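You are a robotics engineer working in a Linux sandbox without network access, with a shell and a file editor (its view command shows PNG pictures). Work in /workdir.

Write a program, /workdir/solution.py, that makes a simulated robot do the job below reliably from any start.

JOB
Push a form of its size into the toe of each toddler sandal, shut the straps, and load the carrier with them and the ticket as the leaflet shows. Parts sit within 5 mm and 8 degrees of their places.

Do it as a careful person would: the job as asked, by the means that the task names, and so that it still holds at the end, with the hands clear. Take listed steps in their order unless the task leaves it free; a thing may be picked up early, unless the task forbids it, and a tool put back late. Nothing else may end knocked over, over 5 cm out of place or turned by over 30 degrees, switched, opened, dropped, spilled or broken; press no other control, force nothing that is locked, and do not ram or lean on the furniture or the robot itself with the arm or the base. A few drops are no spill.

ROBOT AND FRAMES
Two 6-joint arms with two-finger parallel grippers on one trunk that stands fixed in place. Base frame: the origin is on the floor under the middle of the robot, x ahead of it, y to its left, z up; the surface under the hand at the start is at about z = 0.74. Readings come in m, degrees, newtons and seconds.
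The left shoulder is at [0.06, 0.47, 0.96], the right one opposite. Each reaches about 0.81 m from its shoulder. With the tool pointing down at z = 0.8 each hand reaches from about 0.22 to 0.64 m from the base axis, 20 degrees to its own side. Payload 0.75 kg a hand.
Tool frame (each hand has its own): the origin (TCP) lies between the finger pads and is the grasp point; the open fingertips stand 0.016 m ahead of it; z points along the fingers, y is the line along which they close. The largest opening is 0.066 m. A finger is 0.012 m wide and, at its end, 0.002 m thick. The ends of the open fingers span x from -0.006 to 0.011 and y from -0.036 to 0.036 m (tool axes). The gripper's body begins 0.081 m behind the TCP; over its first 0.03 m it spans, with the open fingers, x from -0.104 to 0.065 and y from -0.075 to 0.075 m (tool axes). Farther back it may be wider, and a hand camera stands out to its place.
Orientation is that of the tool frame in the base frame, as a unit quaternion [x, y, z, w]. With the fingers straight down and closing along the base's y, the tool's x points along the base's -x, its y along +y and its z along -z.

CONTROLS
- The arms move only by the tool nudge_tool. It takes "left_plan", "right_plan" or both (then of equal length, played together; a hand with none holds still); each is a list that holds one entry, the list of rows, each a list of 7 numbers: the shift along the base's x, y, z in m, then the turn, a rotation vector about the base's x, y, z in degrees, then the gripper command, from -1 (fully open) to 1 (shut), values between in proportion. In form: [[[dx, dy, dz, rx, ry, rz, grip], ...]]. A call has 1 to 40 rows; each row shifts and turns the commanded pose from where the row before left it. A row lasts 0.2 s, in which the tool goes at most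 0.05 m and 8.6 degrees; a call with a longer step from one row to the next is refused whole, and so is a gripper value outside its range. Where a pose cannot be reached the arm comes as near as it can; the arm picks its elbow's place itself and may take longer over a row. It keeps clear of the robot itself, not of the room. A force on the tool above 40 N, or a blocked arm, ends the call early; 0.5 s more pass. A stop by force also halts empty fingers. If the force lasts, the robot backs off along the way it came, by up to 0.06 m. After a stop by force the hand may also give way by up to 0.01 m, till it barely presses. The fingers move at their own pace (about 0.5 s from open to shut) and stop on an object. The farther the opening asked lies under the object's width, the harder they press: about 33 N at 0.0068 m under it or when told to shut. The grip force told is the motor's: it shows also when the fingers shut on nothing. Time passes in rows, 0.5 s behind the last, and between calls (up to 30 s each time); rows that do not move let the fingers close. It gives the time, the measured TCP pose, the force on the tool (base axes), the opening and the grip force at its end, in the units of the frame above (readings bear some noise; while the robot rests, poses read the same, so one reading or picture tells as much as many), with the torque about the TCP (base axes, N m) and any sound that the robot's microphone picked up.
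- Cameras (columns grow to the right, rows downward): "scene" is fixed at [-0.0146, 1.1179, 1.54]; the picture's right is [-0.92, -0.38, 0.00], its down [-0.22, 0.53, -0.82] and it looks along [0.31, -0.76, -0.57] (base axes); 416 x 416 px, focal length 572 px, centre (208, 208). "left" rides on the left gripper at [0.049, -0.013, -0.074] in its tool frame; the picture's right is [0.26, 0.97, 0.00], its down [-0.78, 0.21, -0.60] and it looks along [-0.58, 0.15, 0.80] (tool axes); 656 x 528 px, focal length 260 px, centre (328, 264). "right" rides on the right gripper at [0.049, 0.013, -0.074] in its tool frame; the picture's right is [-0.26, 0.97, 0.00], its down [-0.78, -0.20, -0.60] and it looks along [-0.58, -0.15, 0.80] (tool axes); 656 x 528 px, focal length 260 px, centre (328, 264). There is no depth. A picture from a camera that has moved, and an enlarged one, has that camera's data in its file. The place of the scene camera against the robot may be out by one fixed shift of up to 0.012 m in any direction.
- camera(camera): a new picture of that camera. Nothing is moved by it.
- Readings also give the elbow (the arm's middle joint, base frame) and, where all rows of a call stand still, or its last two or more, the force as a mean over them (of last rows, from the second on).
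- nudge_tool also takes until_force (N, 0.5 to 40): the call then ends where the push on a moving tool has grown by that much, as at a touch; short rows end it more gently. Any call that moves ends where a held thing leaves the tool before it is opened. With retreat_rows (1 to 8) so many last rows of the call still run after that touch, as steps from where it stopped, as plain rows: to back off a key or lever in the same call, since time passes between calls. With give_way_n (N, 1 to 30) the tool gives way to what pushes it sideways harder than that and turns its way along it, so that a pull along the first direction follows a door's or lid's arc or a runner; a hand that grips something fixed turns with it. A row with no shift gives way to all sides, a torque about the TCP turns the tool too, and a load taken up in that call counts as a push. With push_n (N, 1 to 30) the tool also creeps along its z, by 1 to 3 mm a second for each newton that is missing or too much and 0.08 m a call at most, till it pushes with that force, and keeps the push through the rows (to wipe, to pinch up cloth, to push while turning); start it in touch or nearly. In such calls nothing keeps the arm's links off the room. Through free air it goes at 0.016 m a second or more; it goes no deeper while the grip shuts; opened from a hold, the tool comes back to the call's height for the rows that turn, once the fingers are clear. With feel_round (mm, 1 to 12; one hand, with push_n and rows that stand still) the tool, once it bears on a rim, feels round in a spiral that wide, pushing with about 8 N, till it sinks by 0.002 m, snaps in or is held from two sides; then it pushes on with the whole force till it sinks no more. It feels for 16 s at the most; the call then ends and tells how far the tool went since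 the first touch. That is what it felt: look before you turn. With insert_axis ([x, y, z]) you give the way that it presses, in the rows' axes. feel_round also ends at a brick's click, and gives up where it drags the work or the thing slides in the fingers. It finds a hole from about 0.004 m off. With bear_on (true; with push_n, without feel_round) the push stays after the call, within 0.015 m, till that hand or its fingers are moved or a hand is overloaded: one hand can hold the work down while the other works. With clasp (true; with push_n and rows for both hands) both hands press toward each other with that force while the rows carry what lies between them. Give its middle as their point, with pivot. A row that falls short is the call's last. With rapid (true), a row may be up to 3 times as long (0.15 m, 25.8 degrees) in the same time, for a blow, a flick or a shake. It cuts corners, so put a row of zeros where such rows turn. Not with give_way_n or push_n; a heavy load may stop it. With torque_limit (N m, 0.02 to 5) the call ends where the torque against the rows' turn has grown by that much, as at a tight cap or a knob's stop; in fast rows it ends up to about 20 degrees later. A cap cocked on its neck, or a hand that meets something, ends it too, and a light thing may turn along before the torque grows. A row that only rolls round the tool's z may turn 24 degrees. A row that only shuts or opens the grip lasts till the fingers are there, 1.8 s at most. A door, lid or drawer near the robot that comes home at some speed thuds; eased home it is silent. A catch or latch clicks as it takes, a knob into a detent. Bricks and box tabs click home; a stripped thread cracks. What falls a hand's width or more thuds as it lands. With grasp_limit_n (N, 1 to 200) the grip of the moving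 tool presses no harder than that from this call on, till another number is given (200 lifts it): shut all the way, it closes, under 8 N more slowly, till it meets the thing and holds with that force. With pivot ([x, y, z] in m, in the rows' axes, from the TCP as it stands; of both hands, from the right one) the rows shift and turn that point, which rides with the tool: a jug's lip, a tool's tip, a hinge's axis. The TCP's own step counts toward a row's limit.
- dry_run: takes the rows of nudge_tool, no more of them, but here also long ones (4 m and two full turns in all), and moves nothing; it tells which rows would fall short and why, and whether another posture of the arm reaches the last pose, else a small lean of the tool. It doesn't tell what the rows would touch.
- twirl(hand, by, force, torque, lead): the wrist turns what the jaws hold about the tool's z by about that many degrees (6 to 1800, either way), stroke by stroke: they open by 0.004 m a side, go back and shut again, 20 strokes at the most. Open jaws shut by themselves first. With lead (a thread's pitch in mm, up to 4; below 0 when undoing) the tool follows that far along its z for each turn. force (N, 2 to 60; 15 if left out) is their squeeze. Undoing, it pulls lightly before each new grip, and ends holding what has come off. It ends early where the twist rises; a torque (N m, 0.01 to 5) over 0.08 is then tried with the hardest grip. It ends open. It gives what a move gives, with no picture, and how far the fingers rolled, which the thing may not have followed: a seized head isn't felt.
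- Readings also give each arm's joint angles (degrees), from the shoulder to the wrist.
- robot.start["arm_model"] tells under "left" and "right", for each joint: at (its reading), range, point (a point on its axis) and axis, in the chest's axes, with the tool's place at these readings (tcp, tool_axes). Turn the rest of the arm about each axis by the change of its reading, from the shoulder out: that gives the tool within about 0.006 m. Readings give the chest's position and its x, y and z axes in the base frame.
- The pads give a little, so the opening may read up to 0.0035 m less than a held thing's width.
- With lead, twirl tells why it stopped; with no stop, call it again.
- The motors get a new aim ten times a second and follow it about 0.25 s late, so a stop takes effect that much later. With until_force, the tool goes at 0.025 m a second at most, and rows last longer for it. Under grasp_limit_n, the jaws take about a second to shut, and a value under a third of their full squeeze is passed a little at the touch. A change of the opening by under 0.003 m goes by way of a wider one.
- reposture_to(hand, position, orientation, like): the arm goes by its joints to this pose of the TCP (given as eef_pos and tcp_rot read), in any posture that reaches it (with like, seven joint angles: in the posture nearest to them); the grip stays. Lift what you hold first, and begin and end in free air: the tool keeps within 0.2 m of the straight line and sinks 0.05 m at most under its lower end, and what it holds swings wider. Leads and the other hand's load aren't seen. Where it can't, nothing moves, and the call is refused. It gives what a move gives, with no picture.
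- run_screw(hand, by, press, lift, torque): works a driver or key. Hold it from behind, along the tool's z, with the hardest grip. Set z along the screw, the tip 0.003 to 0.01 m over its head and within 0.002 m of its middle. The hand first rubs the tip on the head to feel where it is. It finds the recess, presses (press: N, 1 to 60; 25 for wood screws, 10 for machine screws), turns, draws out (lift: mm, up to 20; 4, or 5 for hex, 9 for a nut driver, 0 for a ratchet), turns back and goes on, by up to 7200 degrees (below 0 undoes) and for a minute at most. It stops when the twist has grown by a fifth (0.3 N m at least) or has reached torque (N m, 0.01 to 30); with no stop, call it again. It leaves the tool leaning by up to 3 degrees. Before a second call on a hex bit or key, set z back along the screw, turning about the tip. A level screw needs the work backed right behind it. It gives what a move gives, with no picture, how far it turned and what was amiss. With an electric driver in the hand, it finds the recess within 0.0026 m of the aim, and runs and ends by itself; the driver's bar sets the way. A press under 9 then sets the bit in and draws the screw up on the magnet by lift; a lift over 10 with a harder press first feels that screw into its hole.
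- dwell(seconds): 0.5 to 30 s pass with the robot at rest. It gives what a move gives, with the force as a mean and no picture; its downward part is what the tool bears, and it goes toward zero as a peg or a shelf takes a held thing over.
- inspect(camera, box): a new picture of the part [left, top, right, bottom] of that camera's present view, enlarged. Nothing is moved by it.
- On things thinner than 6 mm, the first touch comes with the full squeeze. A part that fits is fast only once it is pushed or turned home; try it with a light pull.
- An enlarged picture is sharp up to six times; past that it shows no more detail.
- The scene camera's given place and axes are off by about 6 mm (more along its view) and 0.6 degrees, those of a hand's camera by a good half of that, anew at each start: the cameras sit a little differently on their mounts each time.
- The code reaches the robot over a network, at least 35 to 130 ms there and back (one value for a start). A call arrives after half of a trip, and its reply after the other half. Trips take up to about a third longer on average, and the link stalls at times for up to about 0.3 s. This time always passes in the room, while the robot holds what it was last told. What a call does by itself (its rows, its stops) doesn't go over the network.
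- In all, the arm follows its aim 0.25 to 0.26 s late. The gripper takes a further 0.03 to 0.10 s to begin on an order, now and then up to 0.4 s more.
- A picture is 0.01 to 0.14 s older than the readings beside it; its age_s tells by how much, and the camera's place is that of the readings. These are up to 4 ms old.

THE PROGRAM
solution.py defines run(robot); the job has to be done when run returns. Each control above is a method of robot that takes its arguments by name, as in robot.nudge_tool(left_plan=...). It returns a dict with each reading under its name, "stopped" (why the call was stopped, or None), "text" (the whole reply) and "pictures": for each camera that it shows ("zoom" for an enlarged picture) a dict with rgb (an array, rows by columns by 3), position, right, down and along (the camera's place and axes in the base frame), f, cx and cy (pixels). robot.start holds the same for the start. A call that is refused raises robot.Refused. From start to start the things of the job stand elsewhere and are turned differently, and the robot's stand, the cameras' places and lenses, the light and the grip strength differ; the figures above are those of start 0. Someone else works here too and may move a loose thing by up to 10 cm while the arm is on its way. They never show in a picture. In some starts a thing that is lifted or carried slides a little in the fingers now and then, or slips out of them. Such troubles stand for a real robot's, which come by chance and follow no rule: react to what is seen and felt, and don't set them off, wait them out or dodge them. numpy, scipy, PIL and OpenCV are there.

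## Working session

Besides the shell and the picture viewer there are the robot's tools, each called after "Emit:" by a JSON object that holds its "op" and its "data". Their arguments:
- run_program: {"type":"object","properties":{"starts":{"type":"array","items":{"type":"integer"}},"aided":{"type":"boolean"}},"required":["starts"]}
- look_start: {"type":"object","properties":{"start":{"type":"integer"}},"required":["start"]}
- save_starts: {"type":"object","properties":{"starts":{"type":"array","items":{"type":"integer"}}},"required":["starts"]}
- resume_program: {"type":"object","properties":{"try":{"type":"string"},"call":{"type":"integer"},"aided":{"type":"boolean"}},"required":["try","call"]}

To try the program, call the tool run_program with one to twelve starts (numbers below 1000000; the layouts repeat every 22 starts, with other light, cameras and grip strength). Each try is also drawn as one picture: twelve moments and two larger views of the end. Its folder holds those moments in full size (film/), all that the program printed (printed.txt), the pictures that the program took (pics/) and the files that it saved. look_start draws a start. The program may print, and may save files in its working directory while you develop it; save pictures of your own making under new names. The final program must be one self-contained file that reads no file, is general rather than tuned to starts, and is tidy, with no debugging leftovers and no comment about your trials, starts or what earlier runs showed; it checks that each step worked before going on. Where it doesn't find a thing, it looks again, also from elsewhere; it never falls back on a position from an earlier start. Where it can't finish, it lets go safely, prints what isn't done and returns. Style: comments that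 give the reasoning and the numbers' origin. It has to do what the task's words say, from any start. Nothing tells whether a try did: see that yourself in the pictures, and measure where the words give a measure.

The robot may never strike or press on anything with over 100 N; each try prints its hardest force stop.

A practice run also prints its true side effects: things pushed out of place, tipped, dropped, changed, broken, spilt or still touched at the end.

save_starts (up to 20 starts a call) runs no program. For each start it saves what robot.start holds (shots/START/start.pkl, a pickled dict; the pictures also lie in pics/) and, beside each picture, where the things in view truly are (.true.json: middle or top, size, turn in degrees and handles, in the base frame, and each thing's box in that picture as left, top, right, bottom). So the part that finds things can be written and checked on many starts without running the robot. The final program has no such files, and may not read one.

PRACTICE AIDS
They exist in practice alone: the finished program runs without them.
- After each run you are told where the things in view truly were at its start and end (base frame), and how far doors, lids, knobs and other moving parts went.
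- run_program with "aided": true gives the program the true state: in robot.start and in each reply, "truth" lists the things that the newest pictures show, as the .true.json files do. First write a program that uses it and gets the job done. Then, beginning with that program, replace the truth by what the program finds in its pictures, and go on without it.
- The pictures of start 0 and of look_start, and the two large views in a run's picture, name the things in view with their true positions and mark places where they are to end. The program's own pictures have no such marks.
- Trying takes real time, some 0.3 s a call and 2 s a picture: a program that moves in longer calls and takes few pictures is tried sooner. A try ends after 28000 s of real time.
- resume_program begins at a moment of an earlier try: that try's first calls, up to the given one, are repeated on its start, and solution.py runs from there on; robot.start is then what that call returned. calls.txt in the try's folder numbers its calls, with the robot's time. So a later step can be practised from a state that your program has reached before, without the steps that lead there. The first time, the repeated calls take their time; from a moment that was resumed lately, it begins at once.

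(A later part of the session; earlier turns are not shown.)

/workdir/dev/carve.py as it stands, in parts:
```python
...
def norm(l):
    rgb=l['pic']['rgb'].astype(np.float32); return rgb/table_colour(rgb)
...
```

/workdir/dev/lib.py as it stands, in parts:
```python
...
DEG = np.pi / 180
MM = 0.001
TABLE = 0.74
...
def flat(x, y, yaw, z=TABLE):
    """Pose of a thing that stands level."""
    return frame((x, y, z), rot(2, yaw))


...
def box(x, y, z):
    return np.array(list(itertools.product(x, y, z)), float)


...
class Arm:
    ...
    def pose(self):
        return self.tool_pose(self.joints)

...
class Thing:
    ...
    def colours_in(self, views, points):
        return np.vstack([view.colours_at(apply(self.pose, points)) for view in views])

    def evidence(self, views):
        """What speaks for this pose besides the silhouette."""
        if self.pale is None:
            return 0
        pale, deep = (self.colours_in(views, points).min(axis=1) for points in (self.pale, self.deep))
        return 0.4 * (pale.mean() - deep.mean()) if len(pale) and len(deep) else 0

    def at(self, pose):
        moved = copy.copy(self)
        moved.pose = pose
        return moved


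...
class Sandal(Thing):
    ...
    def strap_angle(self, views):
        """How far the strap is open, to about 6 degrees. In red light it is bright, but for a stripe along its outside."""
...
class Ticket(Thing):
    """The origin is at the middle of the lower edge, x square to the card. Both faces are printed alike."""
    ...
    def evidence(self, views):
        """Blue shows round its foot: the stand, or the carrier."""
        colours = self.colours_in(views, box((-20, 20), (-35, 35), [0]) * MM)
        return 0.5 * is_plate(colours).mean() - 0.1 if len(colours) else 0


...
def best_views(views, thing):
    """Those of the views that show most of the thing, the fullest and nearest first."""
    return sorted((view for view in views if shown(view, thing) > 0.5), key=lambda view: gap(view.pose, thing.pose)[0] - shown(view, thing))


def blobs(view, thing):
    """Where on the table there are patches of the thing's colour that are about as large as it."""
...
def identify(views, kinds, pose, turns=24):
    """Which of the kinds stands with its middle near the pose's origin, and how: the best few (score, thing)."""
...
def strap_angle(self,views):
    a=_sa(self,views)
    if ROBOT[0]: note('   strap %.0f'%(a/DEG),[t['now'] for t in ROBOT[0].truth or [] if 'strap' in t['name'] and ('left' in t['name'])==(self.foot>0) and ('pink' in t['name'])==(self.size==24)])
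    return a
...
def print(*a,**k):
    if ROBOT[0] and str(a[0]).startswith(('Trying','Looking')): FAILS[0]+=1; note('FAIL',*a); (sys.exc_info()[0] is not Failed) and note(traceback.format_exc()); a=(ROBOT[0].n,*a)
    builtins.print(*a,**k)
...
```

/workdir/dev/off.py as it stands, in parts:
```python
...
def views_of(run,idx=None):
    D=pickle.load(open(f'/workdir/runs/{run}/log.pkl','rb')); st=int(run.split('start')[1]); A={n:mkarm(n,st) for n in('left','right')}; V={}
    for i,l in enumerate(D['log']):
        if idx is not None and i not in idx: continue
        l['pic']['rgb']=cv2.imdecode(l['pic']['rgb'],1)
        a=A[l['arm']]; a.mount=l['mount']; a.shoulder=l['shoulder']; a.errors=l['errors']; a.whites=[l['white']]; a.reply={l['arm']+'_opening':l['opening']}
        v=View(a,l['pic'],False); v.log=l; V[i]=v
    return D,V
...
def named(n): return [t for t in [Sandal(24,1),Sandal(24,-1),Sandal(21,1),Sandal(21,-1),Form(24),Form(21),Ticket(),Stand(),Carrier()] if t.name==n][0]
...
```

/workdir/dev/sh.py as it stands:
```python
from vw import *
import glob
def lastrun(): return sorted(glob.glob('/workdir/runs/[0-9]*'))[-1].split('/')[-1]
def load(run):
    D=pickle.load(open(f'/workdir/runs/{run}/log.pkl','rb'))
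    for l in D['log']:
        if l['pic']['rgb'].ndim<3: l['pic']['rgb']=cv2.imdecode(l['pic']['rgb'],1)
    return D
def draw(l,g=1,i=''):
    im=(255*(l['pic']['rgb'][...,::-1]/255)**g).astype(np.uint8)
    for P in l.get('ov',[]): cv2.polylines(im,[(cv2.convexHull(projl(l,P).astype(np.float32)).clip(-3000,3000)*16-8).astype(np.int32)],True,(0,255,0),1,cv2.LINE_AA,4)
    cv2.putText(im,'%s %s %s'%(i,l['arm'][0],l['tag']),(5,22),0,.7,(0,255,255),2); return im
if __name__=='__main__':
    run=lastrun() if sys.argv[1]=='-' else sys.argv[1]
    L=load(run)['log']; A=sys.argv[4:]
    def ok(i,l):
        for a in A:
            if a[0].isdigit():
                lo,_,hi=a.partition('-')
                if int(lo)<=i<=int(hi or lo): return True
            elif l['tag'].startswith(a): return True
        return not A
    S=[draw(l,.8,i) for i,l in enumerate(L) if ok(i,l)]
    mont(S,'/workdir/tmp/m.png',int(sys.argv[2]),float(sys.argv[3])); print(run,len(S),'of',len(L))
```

Emit:
{"op": "run_program", "data": {"starts": [200,201,207,211,212,213], "aided": true}}

```text
start 200: the program ran to its end; ended at 1615 s after 564 calls; force stops 0; side effects: none; picture: runs/063_start200/film.png
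truly, at the start (base frame, m): sandal carrier middle [0.542, -0.053, 0.754], turned -85.0 degrees; pink left toddler sandal middle [0.431, -0.451, 0.77], turned 155.0 degrees; large toe form middle [0.343, 0.112, 0.757], turned -10.0 degrees; pink right toddler sandal middle [0.492, 0.367, 0.77], turned 19.0 degrees; large toe form middle [0.32, -0.16, 0.757], turned -83.0 degrees; yellow left toddler sandal middle [0.573, -0.482, 0.767], turned 169.0 degrees; small toe form middle [0.316, -0.049, 0.756], turned 147.0 degrees; yellow right toddler sandal middle [0.337, 0.32, 0.767], turned -171.0 degrees; small toe form middle [0.324, -0.27, 0.756], turned 150.0 degrees; lot ticket middle [0.676, -0.394, 0.785], turned -66.0 degrees; pink left toddler sandal strap middle [0.367, -0.438, 0.797], turned to 95.1 degrees (shut 0.0, open 125.0); yellow left toddler sandal strap middle [0.515, -0.485, 0.791], turned to 95.1 degrees (shut 0.0, open 125.0); yellow right toddler sandal strap middle [0.395, 0.316, 0.79], turned to 95.1 degrees (shut 0.0, open 125.0); ticket stand middle [0.676, -0.394, 0.752], turned -66.0 degrees; pink right toddler sandal strap middle [0.428, 0.361, 0.796], turned to 95.1 degrees (shut 0.0, open 125.0)
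truly, at the end (base frame, m): sandal carrier middle [0.546, -0.054, 0.754], turned -85.0 degrees; pink left toddler sandal middle [0.514, 0.101, 0.778], turned -85.0 degrees; large toe form middle [0.561, 0.106, 0.779], turned -87.0 degrees; pink right toddler sandal middle [0.525, -0.011, 0.778], turned -84.0 degrees; large toe form middle [0.571, -0.008, 0.779], turned -81.0 degrees; yellow left toddler sandal middle [0.526, -0.113, 0.775], turned -85.0 degrees; small toe form middle [0.578, -0.207, 0.775], turned -81.0 degrees; yellow right toddler sandal middle [0.536, -0.213, 0.775], turned -84.0 degrees; small toe form middle [0.568, -0.11, 0.775], turned -83.0 degrees; lot ticket middle [0.646, -0.154, 0.79], turned -85.0 degrees
truly, parts that move: pink left toddler sandal strap turns from 0 (shut) to 125 (open) degrees: 95.1 at the start, -0 to 103.3 on the way, -0 at the end; yellow left toddler sandal strap turns from 0 (shut) to 125 (open) degrees: 95.1 at the start, -0 to 102 on the way, -0 at the end; yellow right toddler sandal strap turns from 0 (shut) to 125 (open) degrees: 95.1 at the start, -0 to 96 on the way, -0 at the end; pink right toddler sandal strap turns from 0 (shut) to 125 (open) degrees: 95.1 at the start, -0 to 95.7 on the way, -0 at the end
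The carrier is loaded.
calls 564 pics 95 cpu 117

start 201: the program ran to its end; ended at 2521 s after 803 calls; force stops 0; side effects: none; picture: runs/063_start201/film.png
truly, at the start (base frame, m): sandal carrier middle [0.525, 0.01, 0.754], turned 93.0 degrees; pink left toddler sandal middle [0.432, -0.472, 0.77], turned -176.0 degrees; large toe form middle [0.308, 0.138, 0.757], turned -2.0 degrees; pink right toddler sandal middle [0.573, 0.38, 0.77], turned 162.0 degrees; large toe form middle [0.338, -0.156, 0.757], turned 137.0 degrees; yellow left toddler sandal middle [0.579, -0.378, 0.767], turned 0.0 degrees; small toe form middle [0.346, 0.009, 0.756], turned -51.0 degrees; yellow right toddler sandal middle [0.352, 0.333, 0.767], turned -102.0 degrees; small toe form middle [0.42, -0.294, 0.756], turned 173.0 degrees; lot ticket middle [0.667, -0.333, 0.785], turned -85.0 degrees; pink left toddler sandal strap middle [0.37, -0.491, 0.797], turned to 95.1 degrees (shut 0.0, open 125.0); yellow left toddler sandal strap middle [0.636, -0.364, 0.791], turned to 95.0 degrees (shut 0.0, open 125.0); yellow right toddler sandal strap middle [0.377, 0.385, 0.79], turned to 95.1 degrees (shut 0.0, open 125.0); ticket stand middle [0.667, -0.333, 0.752], turned -85.0 degrees
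truly, at the end (base frame, m): sandal carrier middle [0.527, 0.009, 0.754], turned 93.0 degrees; pink left toddler sandal middle [0.553, -0.149, 0.778], turned 94.0 degrees; large toe form middle [0.502, -0.04, 0.779], turned 93.0 degrees; pink right toddler sandal middle [0.547, -0.038, 0.778], turned 93.0 degrees; large toe form middle [0.507, -0.151, 0.779], turned 91.0 degrees; yellow left toddler sandal middle [0.551, 0.066, 0.775], turned 92.0 degrees; small toe form middle [0.512, 0.067, 0.775], turned 86.0 degrees; yellow right toddler sandal middle [0.544, 0.168, 0.775], turned 92.0 degrees; small toe form middle [0.502, 0.167, 0.775], turned 93.0 degrees; lot ticket middle [0.432, 0.112, 0.79], turned -87.0 degrees
truly, parts that move: pink left toddler sandal strap turns from 0 (shut) to 125 (open) degrees: 95.1 at the start, -0 to 102.6 on the way, -0 at the end; yellow left toddler sandal strap turns from 0 (shut) to 125 (open) degrees: 95 at the start, -0 to 125 on the way, -0 at the end; yellow right toddler sandal strap turns from 0 (shut) to 125 (open) degrees: 95.1 at the start, -0 to 100.8 on the way, -0 at the end; pink right toddler sandal strap turns from 0 (shut) to 125 (open) degrees: 95.1 at the start, -0 to 95.7 on the way, -0 at the end
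58 Trying to seat the sandal 24 L: the sandal 24 L is not where it was.
140 Trying to put a form into the sandal 24 L: something is in the way of the right hand.
188 Trying to put a form into the sandal 24 L: the form 24 lies badly in the fingers.
372 Trying to put a form into the sandal 24 R: something is in the way of the left hand.
The carrier is loaded.
calls 803 pics 140 cpu 377

start 207: the program ran to its end; ended at 1752 s after 598 calls; force stops 0; side effects: none; picture: runs/063_start207/film.png
truly, at the start (base frame, m): sandal carrier middle [0.556, -0.055, 0.754], turned -87.0 degrees; pink left toddler sandal middle [0.373, -0.481, 0.77], turned -42.0 degrees; large toe form middle [0.374, 0.09, 0.757], turned -148.0 degrees; pink right toddler sandal middle [0.626, 0.308, 0.77], turned -84.0 degrees; large toe form middle [0.337, -0.127, 0.757], turned -91.0 degrees; yellow left toddler sandal middle [0.571, -0.416, 0.767], turned 128.0 degrees; small toe form middle [0.315, -0.011, 0.756], turned 9.0 degrees; yellow right toddler sandal middle [0.407, 0.248, 0.767], turned -118.0 degrees; small toe form middle [0.333, -0.215, 0.756], turned -10.0 degrees; lot ticket middle [0.744, -0.322, 0.785], turned -123.0 degrees; yellow left toddler sandal strap middle [0.525, -0.38, 0.791], turned to 95.1 degrees (shut 0.0, open 125.0); pink left toddler sandal strap middle [0.43, -0.513, 0.797], turned to 95.1 degrees (shut 0.0, open 125.0); yellow right toddler sandal strap middle [0.445, 0.292, 0.79], turned to 95.1 degrees (shut 0.0, open 125.0)
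truly, at the end (base frame, m): sandal carrier middle [0.562, -0.056, 0.754], turned -86.0 degrees; pink left toddler sandal middle [0.535, 0.099, 0.778], turned -85.0 degrees; large toe form middle [0.58, 0.106, 0.779], turned -85.0 degrees; pink right toddler sandal middle [0.54, -0.011, 0.778], turned -88.0 degrees; large toe form middle [0.587, -0.009, 0.779], turned -86.0 degrees; yellow left toddler sandal middle [0.539, -0.114, 0.775], turned -87.0 degrees; small toe form middle [0.588, -0.212, 0.775], turned -88.0 degrees; yellow right toddler sandal middle [0.547, -0.216, 0.775], turned -86.0 degrees; small toe form middle [0.576, -0.114, 0.775], turned -85.0 degrees; lot ticket middle [0.658, -0.159, 0.79], turned -86.0 degrees
truly, parts that move: yellow left toddler sandal strap turns from 0 (shut) to 125 (open) degrees: 95.1 at the start, -0 to 125 on the way, -0 at the end; pink left toddler sandal strap turns from 0 (shut) to 125 (open) degrees: 95.1 at the start, -0 to 97 on the way, -0 at the end; yellow right toddler sandal strap turns from 0 (shut) to 125 (open) degrees: 95.1 at the start, -0 to 95.9 on the way, -0 at the end; pink right toddler sandal strap turns from 0 (shut) to 125 (open) degrees: 95.1 at the start, -0 to 96.1 on the way, -0 at the end
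323 Trying to seat the sandal 21 L: the sandal 21 L is not where it was.
The carrier is loaded.
calls 598 pics 108 cpu 135

start 211: the program ran to its end; ended at 1867 s after 598 calls; force stops 0; side effects: none; picture: runs/063_start211/film.png
truly, at the start (base frame, m): sandal carrier middle [0.52, 0.017, 0.754], turned -88.0 degrees; pink left toddler sandal middle [0.369, -0.416, 0.77], turned -124.0 degrees; large toe form middle [0.321, 0.242, 0.757], turned -51.0 degrees; pink right toddler sandal middle [0.548, 0.344, 0.77], turned 140.0 degrees; large toe form middle [0.315, 0.006, 0.757], turned -35.0 degrees; yellow left toddler sandal middle [0.554, -0.373, 0.767], turned -173.0 degrees; small toe form middle [0.326, 0.124, 0.756], turned -54.0 degrees; yellow right toddler sandal middle [0.368, 0.413, 0.767], turned -31.0 degrees; small toe form middle [0.353, -0.142, 0.756], turned -83.0 degrees; lot ticket middle [0.731, -0.297, 0.785], turned -53.0 degrees; yellow left toddler sandal strap middle [0.499, -0.393, 0.791], turned to 95.1 degrees (shut 0.0, open 125.0); yellow right toddler sandal strap middle [0.327, 0.454, 0.79], turned to 95.1 degrees (shut 0.0, open 125.0); pink right toddler sandal strap middle [0.587, 0.291, 0.796], turned to 95.1 degrees (shut 0.0, open 125.0); pink left toddler sandal strap middle [0.345, -0.477, 0.797], turned to 95.1 degrees (shut 0.0, open 125.0)
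truly, at the end (base frame, m): sandal carrier middle [0.525, 0.017, 0.754], turned -88.0 degrees; pink left toddler sandal middle [0.502, 0.175, 0.778], turned -89.0 degrees; large toe form middle [0.551, 0.062, 0.779], turned -88.0 degrees; pink right toddler sandal middle [0.506, 0.062, 0.778], turned -87.0 degrees; yellow left toddler sandal middle [0.503, -0.042, 0.775], turned -86.0 degrees; small toe form middle [0.549, -0.14, 0.775], turned -84.0 degrees; yellow right toddler sandal middle [0.507, -0.141, 0.775], turned -88.0 degrees; small toe form middle [0.545, -0.038, 0.775], turned -90.0 degrees; lot ticket middle [0.621, -0.087, 0.791], turned -88.0 degrees
truly, parts that move: yellow left toddler sandal strap turns from 0 (shut) to 125 (open) degrees: 95.1 at the start, -0 to 96.9 on the way, -0 at the end; yellow right toddler sandal strap turns from 0 (shut) to 125 (open) degrees: 95.1 at the start, -0 to 96.5 on the way, -0 at the end; pink right toddler sandal strap turns from 0 (shut) to 125 (open) degrees: 95.1 at the start, -0 to 96.4 on the way, -0 at the end; pink left toddler sandal strap turns from 0 (shut) to 125 (open) degrees: 95.1 at the start, -0 to 105.3 on the way, -0 at the end
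221 Trying to put a form into the sandal 24 R: the left arm was stopped: stopped in row 28 (left hand): the held thing left the tool; the commanded pose is now the measured one.
The carrier is loaded.
calls 598 pics 104 cpu 186

start 212: the program ran to its end; ended at 2553 s after 806 calls; force stops 0; side effects: none; picture: runs/063_start212/film.png
truly, at the start (base frame, m): sandal carrier middle [0.548, -0.05, 0.754], turned -86.0 degrees; pink left toddler sandal middle [0.351, -0.372, 0.77], turned -75.0 degrees; large toe form middle [0.319, 0.124, 0.757], turned -60.0 degrees; pink right toddler sandal middle [0.647, 0.292, 0.77], turned 24.0 degrees; large toe form middle [0.308, -0.122, 0.757], turned -91.0 degrees; yellow left toddler sandal middle [0.548, -0.391, 0.767], turned -24.0 degrees; small toe form middle [0.361, 0.024, 0.756], turned 91.0 degrees; yellow right toddler sandal middle [0.375, 0.304, 0.767], turned 94.0 degrees; small toe form middle [0.356, -0.251, 0.756], turned 34.0 degrees; lot ticket middle [0.74, -0.372, 0.785], turned -77.0 degrees; yellow right toddler sandal strap middle [0.365, 0.247, 0.79], turned to 95.1 degrees (shut 0.0, open 125.0); pink left toddler sandal strap middle [0.382, -0.43, 0.797], turned to 95.1 degrees (shut 0.0, open 125.0); pink right toddler sandal strap middle [0.583, 0.28, 0.796], turned to 95.1 degrees (shut 0.0, open 125.0); yellow left toddler sandal strap middle [0.605, -0.402, 0.791], turned to 95.0 degrees (shut 0.0, open 125.0)
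truly, at the end (base frame, m): sandal carrier middle [0.56, -0.068, 0.754], turned -85.0 degrees; pink left toddler sandal middle [0.528, 0.088, 0.778], turned -84.0 degrees; large toe form middle [0.586, -0.02, 0.779], turned -85.0 degrees; pink right toddler sandal middle [0.539, -0.023, 0.778], turned -85.0 degrees; large toe form middle [0.574, 0.094, 0.779], turned -88.0 degrees; yellow left toddler sandal middle [0.54, -0.129, 0.775], turned -85.0 degrees; yellow right toddler sandal middle [0.55, -0.228, 0.775], turned -85.0 degrees; small toe form middle [0.579, -0.127, 0.775], turned -87.0 degrees; lot ticket middle [0.74, -0.372, 0.785], turned -77.0 degrees; yellow left toddler sandal strap middle [0.553, -0.126, 0.79], turned to -0.0 degrees (shut 0.0, open 125.0); pink right toddler sandal strap middle [0.554, -0.024, 0.795], turned to -0.0 degrees (shut 0.0, open 125.0); yellow right toddler sandal strap middle [0.564, -0.228, 0.79], turned to -0.0 degrees (shut 0.0, open 125.0); pink left toddler sandal strap middle [0.543, 0.092, 0.795], turned to -0.0 degrees (shut 0.0, open 125.0); leaflet middle [0.808, -0.06, 0.873], turned -95.0 degrees; ticket stand middle [0.74, -0.372, 0.752], turned -77.0 degrees; roll of size stickers middle [0.845, -0.36, 0.753], turned -90.0 degrees
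truly, parts that move: yellow right toddler sandal strap turns from 0 (shut) to 125 (open) degrees: 95.1 at the start, -0 to 96.3 on the way, -0 at the end; pink left toddler sandal strap turns from 0 (shut) to 125 (open) degrees: 95.1 at the start, -0 to 110.2 on the way, -0 at the end; pink right toddler sandal strap turns from 0 (shut) to 125 (open) degrees: 95.1 at the start, -0 to 96.8 on the way, -0 at the end; yellow left toddler sandal strap turns from 0 (shut) to 125 (open) degrees: 95 at the start, -0 to 125 on the way, -0 at the end
236 Trying to put a form into the sandal 24 R: the right arm was stopped: stopped in row 40 (right hand): the held thing left the tool; the commanded pose is now the measured one.
287 Trying to put a form into the sandal 24 R: the form 24 is not between the fingers.
332 Trying to put a form into the sandal 24 R: the right arm was stopped: stopped in row 2 (right hand): the held thing left the tool; the commanded pose is now the measured one.
381 Trying to put a form into the sandal 24 R: the right arm was stopped: stopped in row 4 (right hand): the held thing left the tool; the commanded pose is now the measured one.
606 Trying to seat the sandal 21 R: the sandal 21 R is not where it was.
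735 Trying to put the ticket into its holder: the ticket stand is not where it was.
761 Trying to put the ticket into its holder: the ticket stand is not where it was.
787 Trying to put the ticket into its holder: the ticket stand is not where it was.
FAILED RuntimeError('too many failures')
calls 806 pics 169 cpu 210

start 213: the program ran to its end; ended at 1865 s after 618 calls; force stops 0; side effects: none; picture: runs/063_start213/film.png
truly, at the start (base frame, m): sandal carrier middle [0.511, -0.07, 0.754], turned -90.0 degrees; pink left toddler sandal middle [0.342, -0.389, 0.77], turned 180.0 degrees; large toe form middle [0.351, 0.081, 0.757], turned -173.0 degrees; pink right toddler sandal middle [0.533, 0.277, 0.77], turned -56.0 degrees; large toe form middle [0.316, -0.094, 0.757], turned -162.0 degrees; yellow left toddler sandal middle [0.531, -0.382, 0.767], turned -159.0 degrees; small toe form middle [0.332, 0.183, 0.756], turned 57.0 degrees; yellow right toddler sandal middle [0.339, 0.338, 0.767], turned 1.0 degrees; small toe form middle [0.309, -0.188, 0.756], turned -76.0 degrees; lot ticket middle [0.674, -0.365, 0.785], turned -100.0 degrees; yellow right toddler sandal strap middle [0.282, 0.351, 0.79], turned to 95.1 degrees (shut 0.0, open 125.0); pink left toddler sandal strap middle [0.279, -0.404, 0.797], turned to 95.1 degrees (shut 0.0, open 125.0); yellow left toddler sandal strap middle [0.483, -0.416, 0.791], turned to 95.1 degrees (shut 0.0, open 125.0); pink right toddler sandal strap middle [0.51, 0.338, 0.796], turned to 95.1 degrees (shut 0.0, open 125.0); ticket stand middle [0.674, -0.365, 0.752], turned -100.0 degrees
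truly, at the end (base frame, m): sandal carrier middle [0.516, -0.084, 0.754], turned -89.0 degrees; pink left toddler sandal middle [0.497, 0.074, 0.778], turned -89.0 degrees; large toe form middle [0.546, -0.037, 0.779], turned -86.0 degrees; pink right toddler sandal middle [0.499, -0.039, 0.778], turned -88.0 degrees; yellow left toddler sandal middle [0.492, -0.141, 0.775], turned -90.0 degrees; small toe form middle [0.535, -0.241, 0.775], turned -86.0 degrees; yellow right toddler sandal middle [0.493, -0.241, 0.775], turned -90.0 degrees; small toe form middle [0.533, -0.145, 0.775], turned -89.0 degrees; lot ticket middle [0.609, -0.191, 0.791], turned -89.0 degrees; yellow right toddler sandal strap middle [0.507, -0.243, 0.79], turned to -0.0 degrees (shut 0.0, open 125.0)
truly, parts that move: yellow right toddler sandal strap turns from 0 (shut) to 125 (open) degrees: 95.1 at the start, -0 to 95.9 on the way, -0 at the end; pink left toddler sandal strap turns from 0 (shut) to 125 (open) degrees: 95.1 at the start, -0 to 97.6 on the way, -0 at the end; yellow left toddler sandal strap turns from 0 (shut) to 125 (open) degrees: 95.1 at the start, -0 to 125 on the way, -0 at the end; pink right toddler sandal strap turns from 0 (shut) to 125 (open) degrees: 95.1 at the start, -0 to 95.8 on the way, -0 at the end
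106 Trying to put a form into the sandal 24 L: the right arm was stopped: stopped in row 11 (right hand): the held thing left the tool; the commanded pose is now the measured one.
The carrier is loaded.
calls 618 pics 110 cpu 165
```

```bash
cd /workdir && export OMP_NUM_THREADS=1 && python3 dev/ft.py $(ls runs | grep -E '^063') | cut -c1-200; cat tr.sh; ./tr.sh 063_start212 720 810 | cut -c1-170 | head -40
```

```text
== 063_start200
end {'24 L': (0, 1, -2), '24 R': (-1, -2, 3), '21 L': (0, -1, 2), '21 R': (0, 2, 3)}
== 063_start201
21 L [ 0.  1. -3.] -> [-3. -2. -7.] calls 622 632 | shut the strap of the sandal 21 L
end {'24 L': (-1, -1, -3), '24 R': (-2, 0, 0), '21 L': (-3, -2, -6), '21 R': (0, 0, 1)}
== 063_start207
21 L [-1.  1. -1.] -> [-5. -3.  1.] calls 412 423 | shut the strap of the sandal 21 L
end {'24 L': (-2, 3, 0), '24 R': (0, 0, 2), '21 L': (-5, -2, 2), '21 R': (-1, 1, -2)}
== 063_start211
end {'24 L': (-1, 1, -4), '24 R': (-2, -2, -1), '21 L': (0, 1, -4), '21 R': (0, 0, 4)}
== 063_start212
21 L [ 1. -1. -2.] -> [-2. -2. -1.] calls 546 557 | shut the strap of the sandal 21 L
end {'24 L': (-1, 1, -4), '24 R': (0, -1, 0), '21 L': (-3, -1, -2), '21 R': (0, 0, 1)}
== 063_start213
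21 L [-1.  0. -1.] -> [-1. -6.  0.] calls 408 419 | shut the strap of the sandal 21 L
end {'24 L': (-1, 1, -2), '24 R': (0, 0, 2), '21 L': (-1, -4, 1), '21 R': (0, 0, 4)}
#!/bin/bash
# tr.sh RUN [from-call] [to-call]
awk -v n=${2:-0} -v m=${3:-99999} -F/ '$1+0>=n && $1+0<=m' /workdir/runs/$1/trace.txt | sed -n '/^ *[0-9]*\/ *-\?[0-9]* /p' | grep -vE "grip 0.00|push_carrier None|survey$|recover$|lag (open_up|park|survey|sight_form|examine|pick<fetch|let_go|move<pick|calibrate|first)|track_carrier<(examine|survey) carrier d .-?0\.. -?0|is_seated.*True" | cut -c1-150 | sed -e 's/ | / /g; s/-0\.0\b/0/g; s/\b0\.0\b/0/g; s/ p0 r0//; s/ p-\?0\.0 r-\?0\.0//; s/  */ /g; s/CHECKPOINT [0-9]*/##/' | uniq
 720/139 lag shut_strap<attempt [-0.6 -0.6 -1.1] [ 0.2 0. -0. ] op 0.0002
 728/141 fit track_carrier<examine carrier d (1.5 0.6 0 y0.4) share 0.85 len 1.38
 728/141 sight examine sandal 21 R d (-2.6 -0.1 1.3 y-0.6 p-0.8 r-0.1) score 1.16 1.16
 728/141 strap 0 [0]
 728/141 off (2.0 1.1 1.3 y-0.2 p-0.8 r-0.1)
 728/141 fit is_seated<is_seated carrier d (0.1 -0.2 -0.9 y0.0 p-0.4 r0.1) share 0.82 len 1.37
 728/141 ## put the ticket into its holder
 728/141 load_ticket
 735/143 sight sight_stand ticket stand d (8.0 5.0 0 y-15.0 p0.0 r0) score -0.08 0.02
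 735/143 FAIL Trying to put the ticket into its holder: the ticket stand is not where it was.
 752/149 fit track_carrier<survey carrier d (1.3 0.6 0 y0 p0.0 r0) share 0.82 len 2.00
 754/150 fit track_carrier<check_carrier carrier d (-1.3 -0.4 0 y0.0 p0.0 r0) share 0.80 len 0.76
 754/150 fit track_carrier<check_carrier carrier d (0 0 0 y0) share 0.80 len 0.73
 754/150 load [] 1.57 1.48 1.25 1.18 of 4
 754/150 ## put the ticket into its holder
 754/150 load_ticket
 761/152 sight sight_stand ticket stand d (8.1 1.8 0 y-15.0 p0.0 r0) score -0.07 0.01
 761/152 FAIL Trying to put the ticket into its holder: the ticket stand is not where it was.
 778/158 fit track_carrier<survey carrier d (1.2 0.5 0 y0 p0.0 r0) share 0.83 len 2.00
 780/159 fit track_carrier<check_carrier carrier d (-0.8 -0.5 0 y0.0 p0.0 r0) share 0.79 len 0.72
 780/159 fit track_carrier<check_carrier carrier d (0 0 0 y0 p0.0 r0) share 0.80 len 0.80
 780/159 load [] 1.51 1.47 1.26 1.19 of 4
 780/159 ## put the ticket into its holder
 780/159 load_ticket
 787/161 sight sight_stand ticket stand d (0 0 0 y0.0) score -0.08 -0.12
 787/161 FAIL Trying to put the ticket into its holder: the ticket stand is not where it was.
 806/168 fit track_carrier<check_carrier carrier d (-1.1 -0.6 0 y0.0 p0.0 r0) share 0.79 len 0.80
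 806/168 fit track_carrier<check_carrier carrier d (0 0 0 y0 p0.0 r0) share 0.81 len 0.77
 806/168 load [] 1.55 1.45 1.24 1.21 of 4
 806/168 Traceback (most recent call last):
```

```bash
cd /workdir && export OMP_NUM_THREADS=1 && python3 - <<'E'
import pickle,re
for run in '063_start201 063_start207 063_start212 063_start213 063_start200'.split():
    L=pickle.load(open(f'runs/{run}/log.pkl','rb'))['log']; o=[]
    for l in L:
        for t in l['truth'] or []:
            if t['name']=='yellow left toddler sandal strap' and (not o or o[-1][1]!=t['now']): o.append((l['n'],t['now'],l['tag'][:22]))
    print(run,o)
E
./tr.sh 063_start207 385 425 | cut -c1-150; grep -n "ticket" runs/063_start212/trace.txt | head -8 | cut -c1-150; cd dev; python3 sh.py 063_start212 4 0.55 142 143 151 152 160 161 144 146
```

```text
063_start201 [(26, 95.0, 'calibrate<begin'), (525, 95.4, 'sight_held<put_down'), (541, 95.8, 'pick<fetch'), (550, 96.3, 'sight_held<put_down'), (564, 96.4, 'examine<seat'), (609, 125.0, 'sight_form<sight_form'), (632, -0.0, 'examine<shut_strap')]
063_start207 [(8, 95.1, 'first_sighting<calibra'), (323, 95.3, 'pick<fetch'), (353, 95.7, 'sight_held<put_down'), (361, 95.8, 'examine<seat'), (381, 95.9, 'pick<fetch'), (398, 125.0, 'sight_form<sight_form'), (423, -0.0, 'examine<shut_strap')]
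063_start212 [(8, 95.0, 'first_sighting<calibra'), (481, 95.2, 'sight_held<put_down'), (489, 95.3, 'examine<seat'), (532, 125.0, 'sight_form<sight_form'), (557, -0.0, 'examine<shut_strap')]
063_start213 [(7, 95.1, 'first_sighting<calibra'), (348, 95.2, 'sight_held<put_down'), (395, 125.0, 'sight_form<sight_form'), (419, -0.0, 'examine<shut_strap')]
063_start200 [(8, 95.1, 'first_sighting<calibra'), (307, 95.4, 'sight_held<put_down'), (315, 95.5, 'examine<seat'), (345, 95.6, 'sight_held<insert_form'), (355, 101.9, 'sight_form<sight_form'), (367, 102.0, 'sight_form<sight_form'), (383, -0.0, 'examine<shut_strap')]
 385/ 69 grip 0.0449
 386/ 69 grip 0.0449
 386/ 69 carry 60 [26 26 26 27 29 31 14 68 70 75 80 85 89 94 98] cpu 0.4
 388/ 69 grip 0.0449
 389/ 70 fit sight_held<insert_form form 21 d (-0.9 0.3 -0.4 y1.0 p1.2 r-0.3) share 0.54 len 0.22
 392/ 70 lag insert_form<attempt [-0.5 -0.3 0.2] [-0.2 -0.1 -0. ] op 0.0449
 392/ 70 grip 0.0449
 394/ 70 ## push the form home in the sandal 21 L
 394/ 70 push_form sandal 21 L
 400/ 72 sight sight_form sandal 21 L d (0.2 0.2 0 y-0.4) score 1.14 1.14
 400/ 72 form (-5.6 1.0 11.2 y-0.8) score 0.99 0.99 -0.11 true (-6.2 2.0 0) y0 tilt 0
 400/ 72 shove sandal 21 L 0.0040
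 405/ 72 lag shove<push_form [-1.9 2.9 0.8] [0. 0.4 0.1] op 0.0036
 412/ 74 sight sight_form sandal 21 L d (2.8 1.2 0 y-0.9.0) score 1.10 1.09
 412/ 74 form (35.8 1.8 11.2 y1.9 p0.0 r0) score 0.20 0.21 0.96 true (34.8 0.6 0) y-1 tilt 0
 412/ 74 ## shut the strap of the sandal 21 L
 412/ 74 shut_strap sandal 21 L
 417/ 74 SOUND heard: click
 417/ 74 lag shut_strap<attempt [ 0.8 -0. 2.8] [ 0.1 -0.2 0.1] op 0
 418/ 74 lag shut_strap<attempt [0.4 1. 2.4] [ 0. -0.2 0.2] op 0
 425/ 76 fit track_carrier<examine carrier d (3.7 5.1 0 y0.5) share 0.91 len 1.60
 425/ 76 sight examine sandal 21 L d (-3.7 -0.1 2.5 y1.5 p-0.2 r-0.2) score 1.32 1.32
 425/ 76 strap 0 [0]
 425/ 76 off (0 1.5 2.5 y-0.3 p-0.2 r-0.2)
 425/ 76 fit is_seated<is_seated carrier d (-0.1 -0.1 -0.1 y0.0 p-0.1 r0.0) share 0.92 len 1.39
 425/ 76 ## seat the sandal 21 R
 425/ 76 seat sandal 21 R
 425/ 76 pick left sandal 21 R (-40.3 27.8 40.3 y-165.0 p10.0 r-180.0)
10:  55/ 18 ticket stand (277.7 704.5 740.0 | y88.9 p-0.0 r-0.0)
11:  55/ 18 ticket (277.7 704.5 747.5 | y88.9 p-0.0 r-0.0)
452: 728/141 CHECKPOINT 728 put the ticket into its holder
453: 728/141 load_ticket
454: 735/143    sight sight_stand ticket stand d (8.0 5.0 0.0 | y-15.0 p0.0 r-0.0) score -0.08 0.02
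455: 735/143 FAIL Trying to put the ticket into its holder: the ticket stand is not where it was.
463: 754/150 CHECKPOINT 754 put the ticket into its holder
464: 754/150 load_ticket
063_start212 8 of 169
```

View /workdir/tmp/m.png

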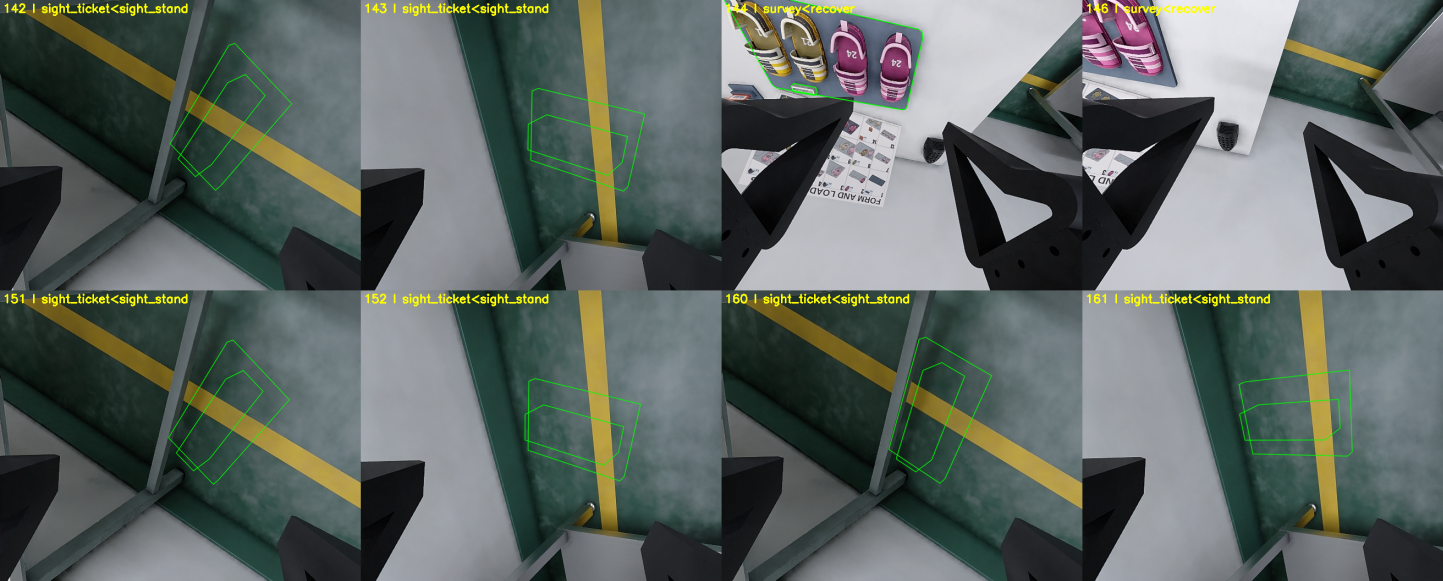

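```bash
cd /workdir && export OMP_NUM_THREADS=1 && sed -n '/    def insertion(/,/-- strokes with/p' src/p7_plan.py; grep -n "def is_orange" -A4 src/p3_view.py; grep -n "def is_table" -A5 src/p3_view.py; grep -n "def is_plate" -A5 src/p3_view.py; cat dev/off.py | head -30; cat dev/tk1.py | head -30
```

```text
    def insertion(self, arm, form, sandal, hold, limit=15):
        """The cheapest way to bring a held form into the mouth of the toe: (cost, tool poses from the release upward).

        The fingers have to pass between the heel wall's posts and the open strap, which takes the hand
        rolled away from the strap or leaning well back. The form is let go 3 mm above the footbed.
        """
        best = limit, None
        solid = hand(form.width + 2 * MM).joined(form.solid, inv(hold))
        obstacles = self.obstacles(form, near=sandal.pose)
        for roll, pitch in FORM_ATTITUDES:
            R = rot(1, pitch) @ rot(0, -sandal.foot * roll)
            height = FOOTBED * sandal.scale * MM + 3 * MM - solid.lowest(frame(R=R) @ hold)
            releases = np.array([sandal.pose @ frame(((nose - FORM_HALF_LENGTH) * sandal.scale * MM, y * MM, height), R) @ hold
                                 for nose in (34, 37, 40, 43) for y in (0, -1.5, 1.5)])
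            if arm.margin(releases[0]) < 0 or BODY.lowest(releases[0]) < TABLE + PLATE_TOP + 5 * MM:
                continue
            room = solid.room(releases, obstacles, 0.006)
            fuss = abs(roll) / (20 * DEG) + abs(pitch) / (30 * DEG)
            if 2 * risk(room.max()) + fuss > best[0]:
                continue
            way, room = way_out(solid, releases[room.argmax()], obstacles, sandal.pose[:3, :3], 0.054)
            cost = 2 * risk(room) + fuss + strain(arm, way[::3] + [raised(way[-1], 0.02)])
            if cost < best[0]:
                best = cost, way
        return best if best[1] else (np.inf, None)

    def insertions(self, form, sandal):
        """For each arm and hold, the cost of the insertion that it allows; those far above the best of their kind are left out."""
        costs = np.full((len(self.arms), len(form.holds)), np.inf)
        firm = np.array([form.is_firm(hold) for hold in form.holds])
        for index, k in itertools.product(np.argsort(form.hold_costs), range(len(self.arms))):
            limit = min(costs[:, firm == firm[index]].min() + STOP_COST + 1, 15)
            costs[k, index] = self.insertion(self.arms[k], form, sandal, form.holds[index], limit)[0]
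        return costs + SLIP_COST * ~firm

    # -- strokes with the fingertips
101:def is_table(colours):
102-    level = colours.mean(axis=-1)
103-    return (level > 0.55) & (np.ptp(colours, axis=-1) < 0.16 * level)
104-
105-
106-def brightness(colours):
97:def is_plate(colours):
98-    return (blueness(colours) > 0.14) & (colours[..., 1] > colours[..., 0])
99-
100-
101-def is_table(colours):
102-    level = colours.mean(axis=-1)
from sh import *
from pl1 import world,mkarm,layout
def views_of(run,idx=None):
    D=pickle.load(open(f'/workdir/runs/{run}/log.pkl','rb')); st=int(run.split('start')[1]); A={n:mkarm(n,st) for n in('left','right')}; V={}
    for i,l in enumerate(D['log']):
        if idx is not None and i not in idx: continue
        l['pic']['rgb']=cv2.imdecode(l['pic']['rgb'],1)
        a=A[l['arm']]; a.mount=l['mount']; a.shoulder=l['shoulder']; a.errors=l['errors']; a.whites=[l['white']]; a.reply={l['arm']+'_opening':l['opening']}
        v=View(a,l['pic'],False); v.log=l; V[i]=v
    return D,V
def thing_of(name,parts0):
    for t in [Sandal(24,1),Sandal(24,-1),Sandal(21,1),Sandal(21,-1),Form(24),Form(21),Ticket(),Stand(),Carrier()]:
        if t.parts[0].shape==parts0.shape and np.allclose(t.parts[0],parts0,atol=1e-5): return t
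def named(n): return [t for t in [Sandal(24,1),Sandal(24,-1),Sandal(21,1),Sandal(21,-1),Form(24),Form(21),Ticket(),Stand(),Carrier()] if t.name==n][0]
def fit_thing(v,k=-1):
    F=v.log['fits']; name,p0,r=F[k][:3]
    if not name.startswith('is_'): return named(name).at(p0)
    start=sum({'is_pink':5,'is_yellow':5,'is_plate':2}.get(f[0],1) for f in F[:k])
    return thing_of(name,apply(inv(r[0]),v.log['ov'][start])).at(p0)
def edges_img(v,th,pose,reach=3,hiding=(),size=520,crop=True):
    R=[]; pixel=np.linalg.norm(v.pose[:3,3]-pose[:3,3])/v.focal
    for parts,colours in th.outlines:
        pts,px,nm=outline(v,[apply(pose,p) for p in parts],max(2*MM/pixel,2)); seen=lookup(v.fingers|covered(v,hiding,grow=int(v.focal/100)),px)==0; px,nm=px[seen],nm[seen]
        if len(px): R.append((px,nm,*find_edges(v,px,nm,max(reach*MM/pixel,1.5),*colours)))
    allp=np.vstack([r[0] for r in R]) if R else np.array([[0,0],v.size]); lo,hi=allp.min(0)-15,allp.max(0)+15; k=size/(hi-lo).max(); M=np.array([[k,0,-k*lo[0]+k/2-.5],[0,k,-k*lo[1]+k/2-.5]])
    im=cv2.warpAffine((255*(v.log['pic']['rgb'][...,::-1]/255)**.8).astype(np.uint8),M,(size,size),flags=cv2.INTER_CUBIC)
    for r in R:
      for p,n,o,f in zip(*r):
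        q=((p-lo)*k).astype(int).tolist(); cv2.circle(im,q,2 if f else 1,(0,200,0) if f and abs(o)*pixel<2.5*np.hypot(.4*MM,.4*pixel) else (0,0,255) if f else (255,128,0),-1)
        if f: cv2.line(im,q,((p+o*n-lo)*k).astype(int).tolist(),(0,255,255),1)
from pl1 import *
for st in map(int,sys.argv[1:]):
    P=world(st); t=time.time()
    for s in P.sandals: s.pose=P.carrier.place_of(s); s.strap=0; P.load.append(s)
    P.forms=[]
    print(st,ticket(P),'%.0fs'%(time.time()-t),flush=True)
```

```bash
cd /workdir/dev && export OMP_NUM_THREADS=1 && grep -n "is_orange" -B1 -A3 ../src/p3_view.py | head -24; cat > sa3.py <<'E'
from off import *
import lib
for run in sys.argv[1:]:
    L=pickle.load(open(f'/workdir/runs/{run}/log.pkl','rb'))['log']
    idx=[i for i,l in enumerate(L) if l['tag'].startswith('sight_form') and l.get('fits') and l['fits'][0][0].endswith(' L')]
    D,V=views_of(run,idx); out=[]
    for a,b in zip(idx[::2],idx[1::2]):
        name,_,r=V[a].log['fits'][0][:3]; s=named(name).at(r[0])
        tr=[t['now'] for v in (V[a],V[b]) for t in v.log['truth'] or [] if 'strap' in t['name'] and 'left' in t['name'] and ('pink' in t['name'])==(s.size==24)]
        out.append('%s %s>%.0f'%(name[-4:-2],'%.0f'%tr[0] if tr else '?',s.strap_angle([V[a],V[b]])/DEG))
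    print(run,*out,sep='  ')
E
python3 sa3.py $(cd ../runs; ls -d 063* 058_start11*) &
cat > tk3.py <<'E'
from off import *
import lib
for run in sys.argv[1:]:
    D,V=views_of(run,range(0,22)); views=[v for v in V.values() if 'survey' in v.log['tag']][:6]; t=Ticket(); places=[]
    for v in views:
        for p in blobs(v,t):
            if all(np.linalg.norm(p-o)>.03 for o in places): places.append(p)
    out=[]
    for p in places:
        g=t.at(flat(*p,0,TABLE+t.rest)); bv=best_views(views,g)[:3]; o=sorted(identify(bv,[t],g.pose) if bv else [],key=lambda e:-e[0])
        if o: s=o[0][1]; out.append('%s %.2f ev %.2f n%d col %s'%((s.pose[:2,3]*1e3).round(),o[0][0],s.evidence(bv),len(bv),np.median(s.colours_in(bv,box([0],(-22,22),(10,40,70))*MM),0).round(2)))
    print(run,*out,sep=' | ')
E
python3 tk3.py $(cd ../runs; ls -d 063* 058_start11*); wait
```

```text
058_start112  24 105>104  24 105>106  21 125>124  21 125>124
058_start115  24 100>100  24 100>100  21 97>96  21 97>96  21 97>96
058_start116  24 112>110  24 112>112  21 100>100  21 100>100
058_start117  24 97>96  24 97>96  21 99>98  21 100>100  21 100>100  21 100>96
058_start118  24 97>96  24 97>96  21 95>94  21 96>96  21 96>96
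063_start200  24 103>110  24 103>104  24 103>104  21 102>102  21 102>102
063_start201  24 102>96  24 103>96  24 103>96  21 125>124  21 125>112
063_start207  24 97>96  24 97>96  24 97>96  24 97>96  21 125>122  21 125>124
063_start211  24 105>106  24 105>106  24 105>106  21 97>98  21 97>96  21 97>96
063_start212  24 110>116  24 110>112  24 110>112  21 125>124  21 125>124
063_start213  24 97>96  24 98>96  24 98>96  21 125>124  21 125>124
058_start112 | [ 676. -392.] 0.97 ev 0.31 n3 col [0.91 0.42 0.47] | [ 676. -392.] 0.98 ev 0.31 n3 col [0.91 0.42 0.47]
058_start115 | [ 570. -313.] 1.15 ev 0.28 n3 col [0.71 0.31 0.18]
058_start116 | [ 620. -452.] 0.79 ev 0.28 n3 col [0.78 0.46 0.41]
058_start117 | [ 698. -245.] 0.80 ev 0.17 n3 col [0.82 0.41 0.44] | [ 698. -245.] 0.91 ev 0.21 n2 col [0.82 0.41 0.4 ]
058_start118 | [ 687. -250.] 0.88 ev 0.32 n3 col [0.88 0.43 0.38]
063_start200 | [ 677. -392.] 1.03 ev 0.26 n3 col [0.76 0.39 0.3 ] | [ 677. -392.] 1.03 ev 0.26 n3 col [0.76 0.39 0.3 ]
063_start201 | [ 670. -326.] 0.91 ev 0.15 n3 col [0.82 0.4  0.28]
063_start207 | [ 747. -321.] 0.93 ev 0.30 n3 col [0.84 0.46 0.42]
063_start211 | [ 727. -296.] 1.04 ev 0.25 n3 col [0.85 0.45 0.36]
063_start212 | [278. 704.] 1.14 ev -0.10 n1 col [0.54 0.16 0.16] | [ 737. -380.] 0.82 ev 0.15 n2 col [0.92 0.45 0.44]
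063_start213 | [ 668. -368.] 0.98 ev 0.28 n3 col [0.85 0.45 0.49]
```

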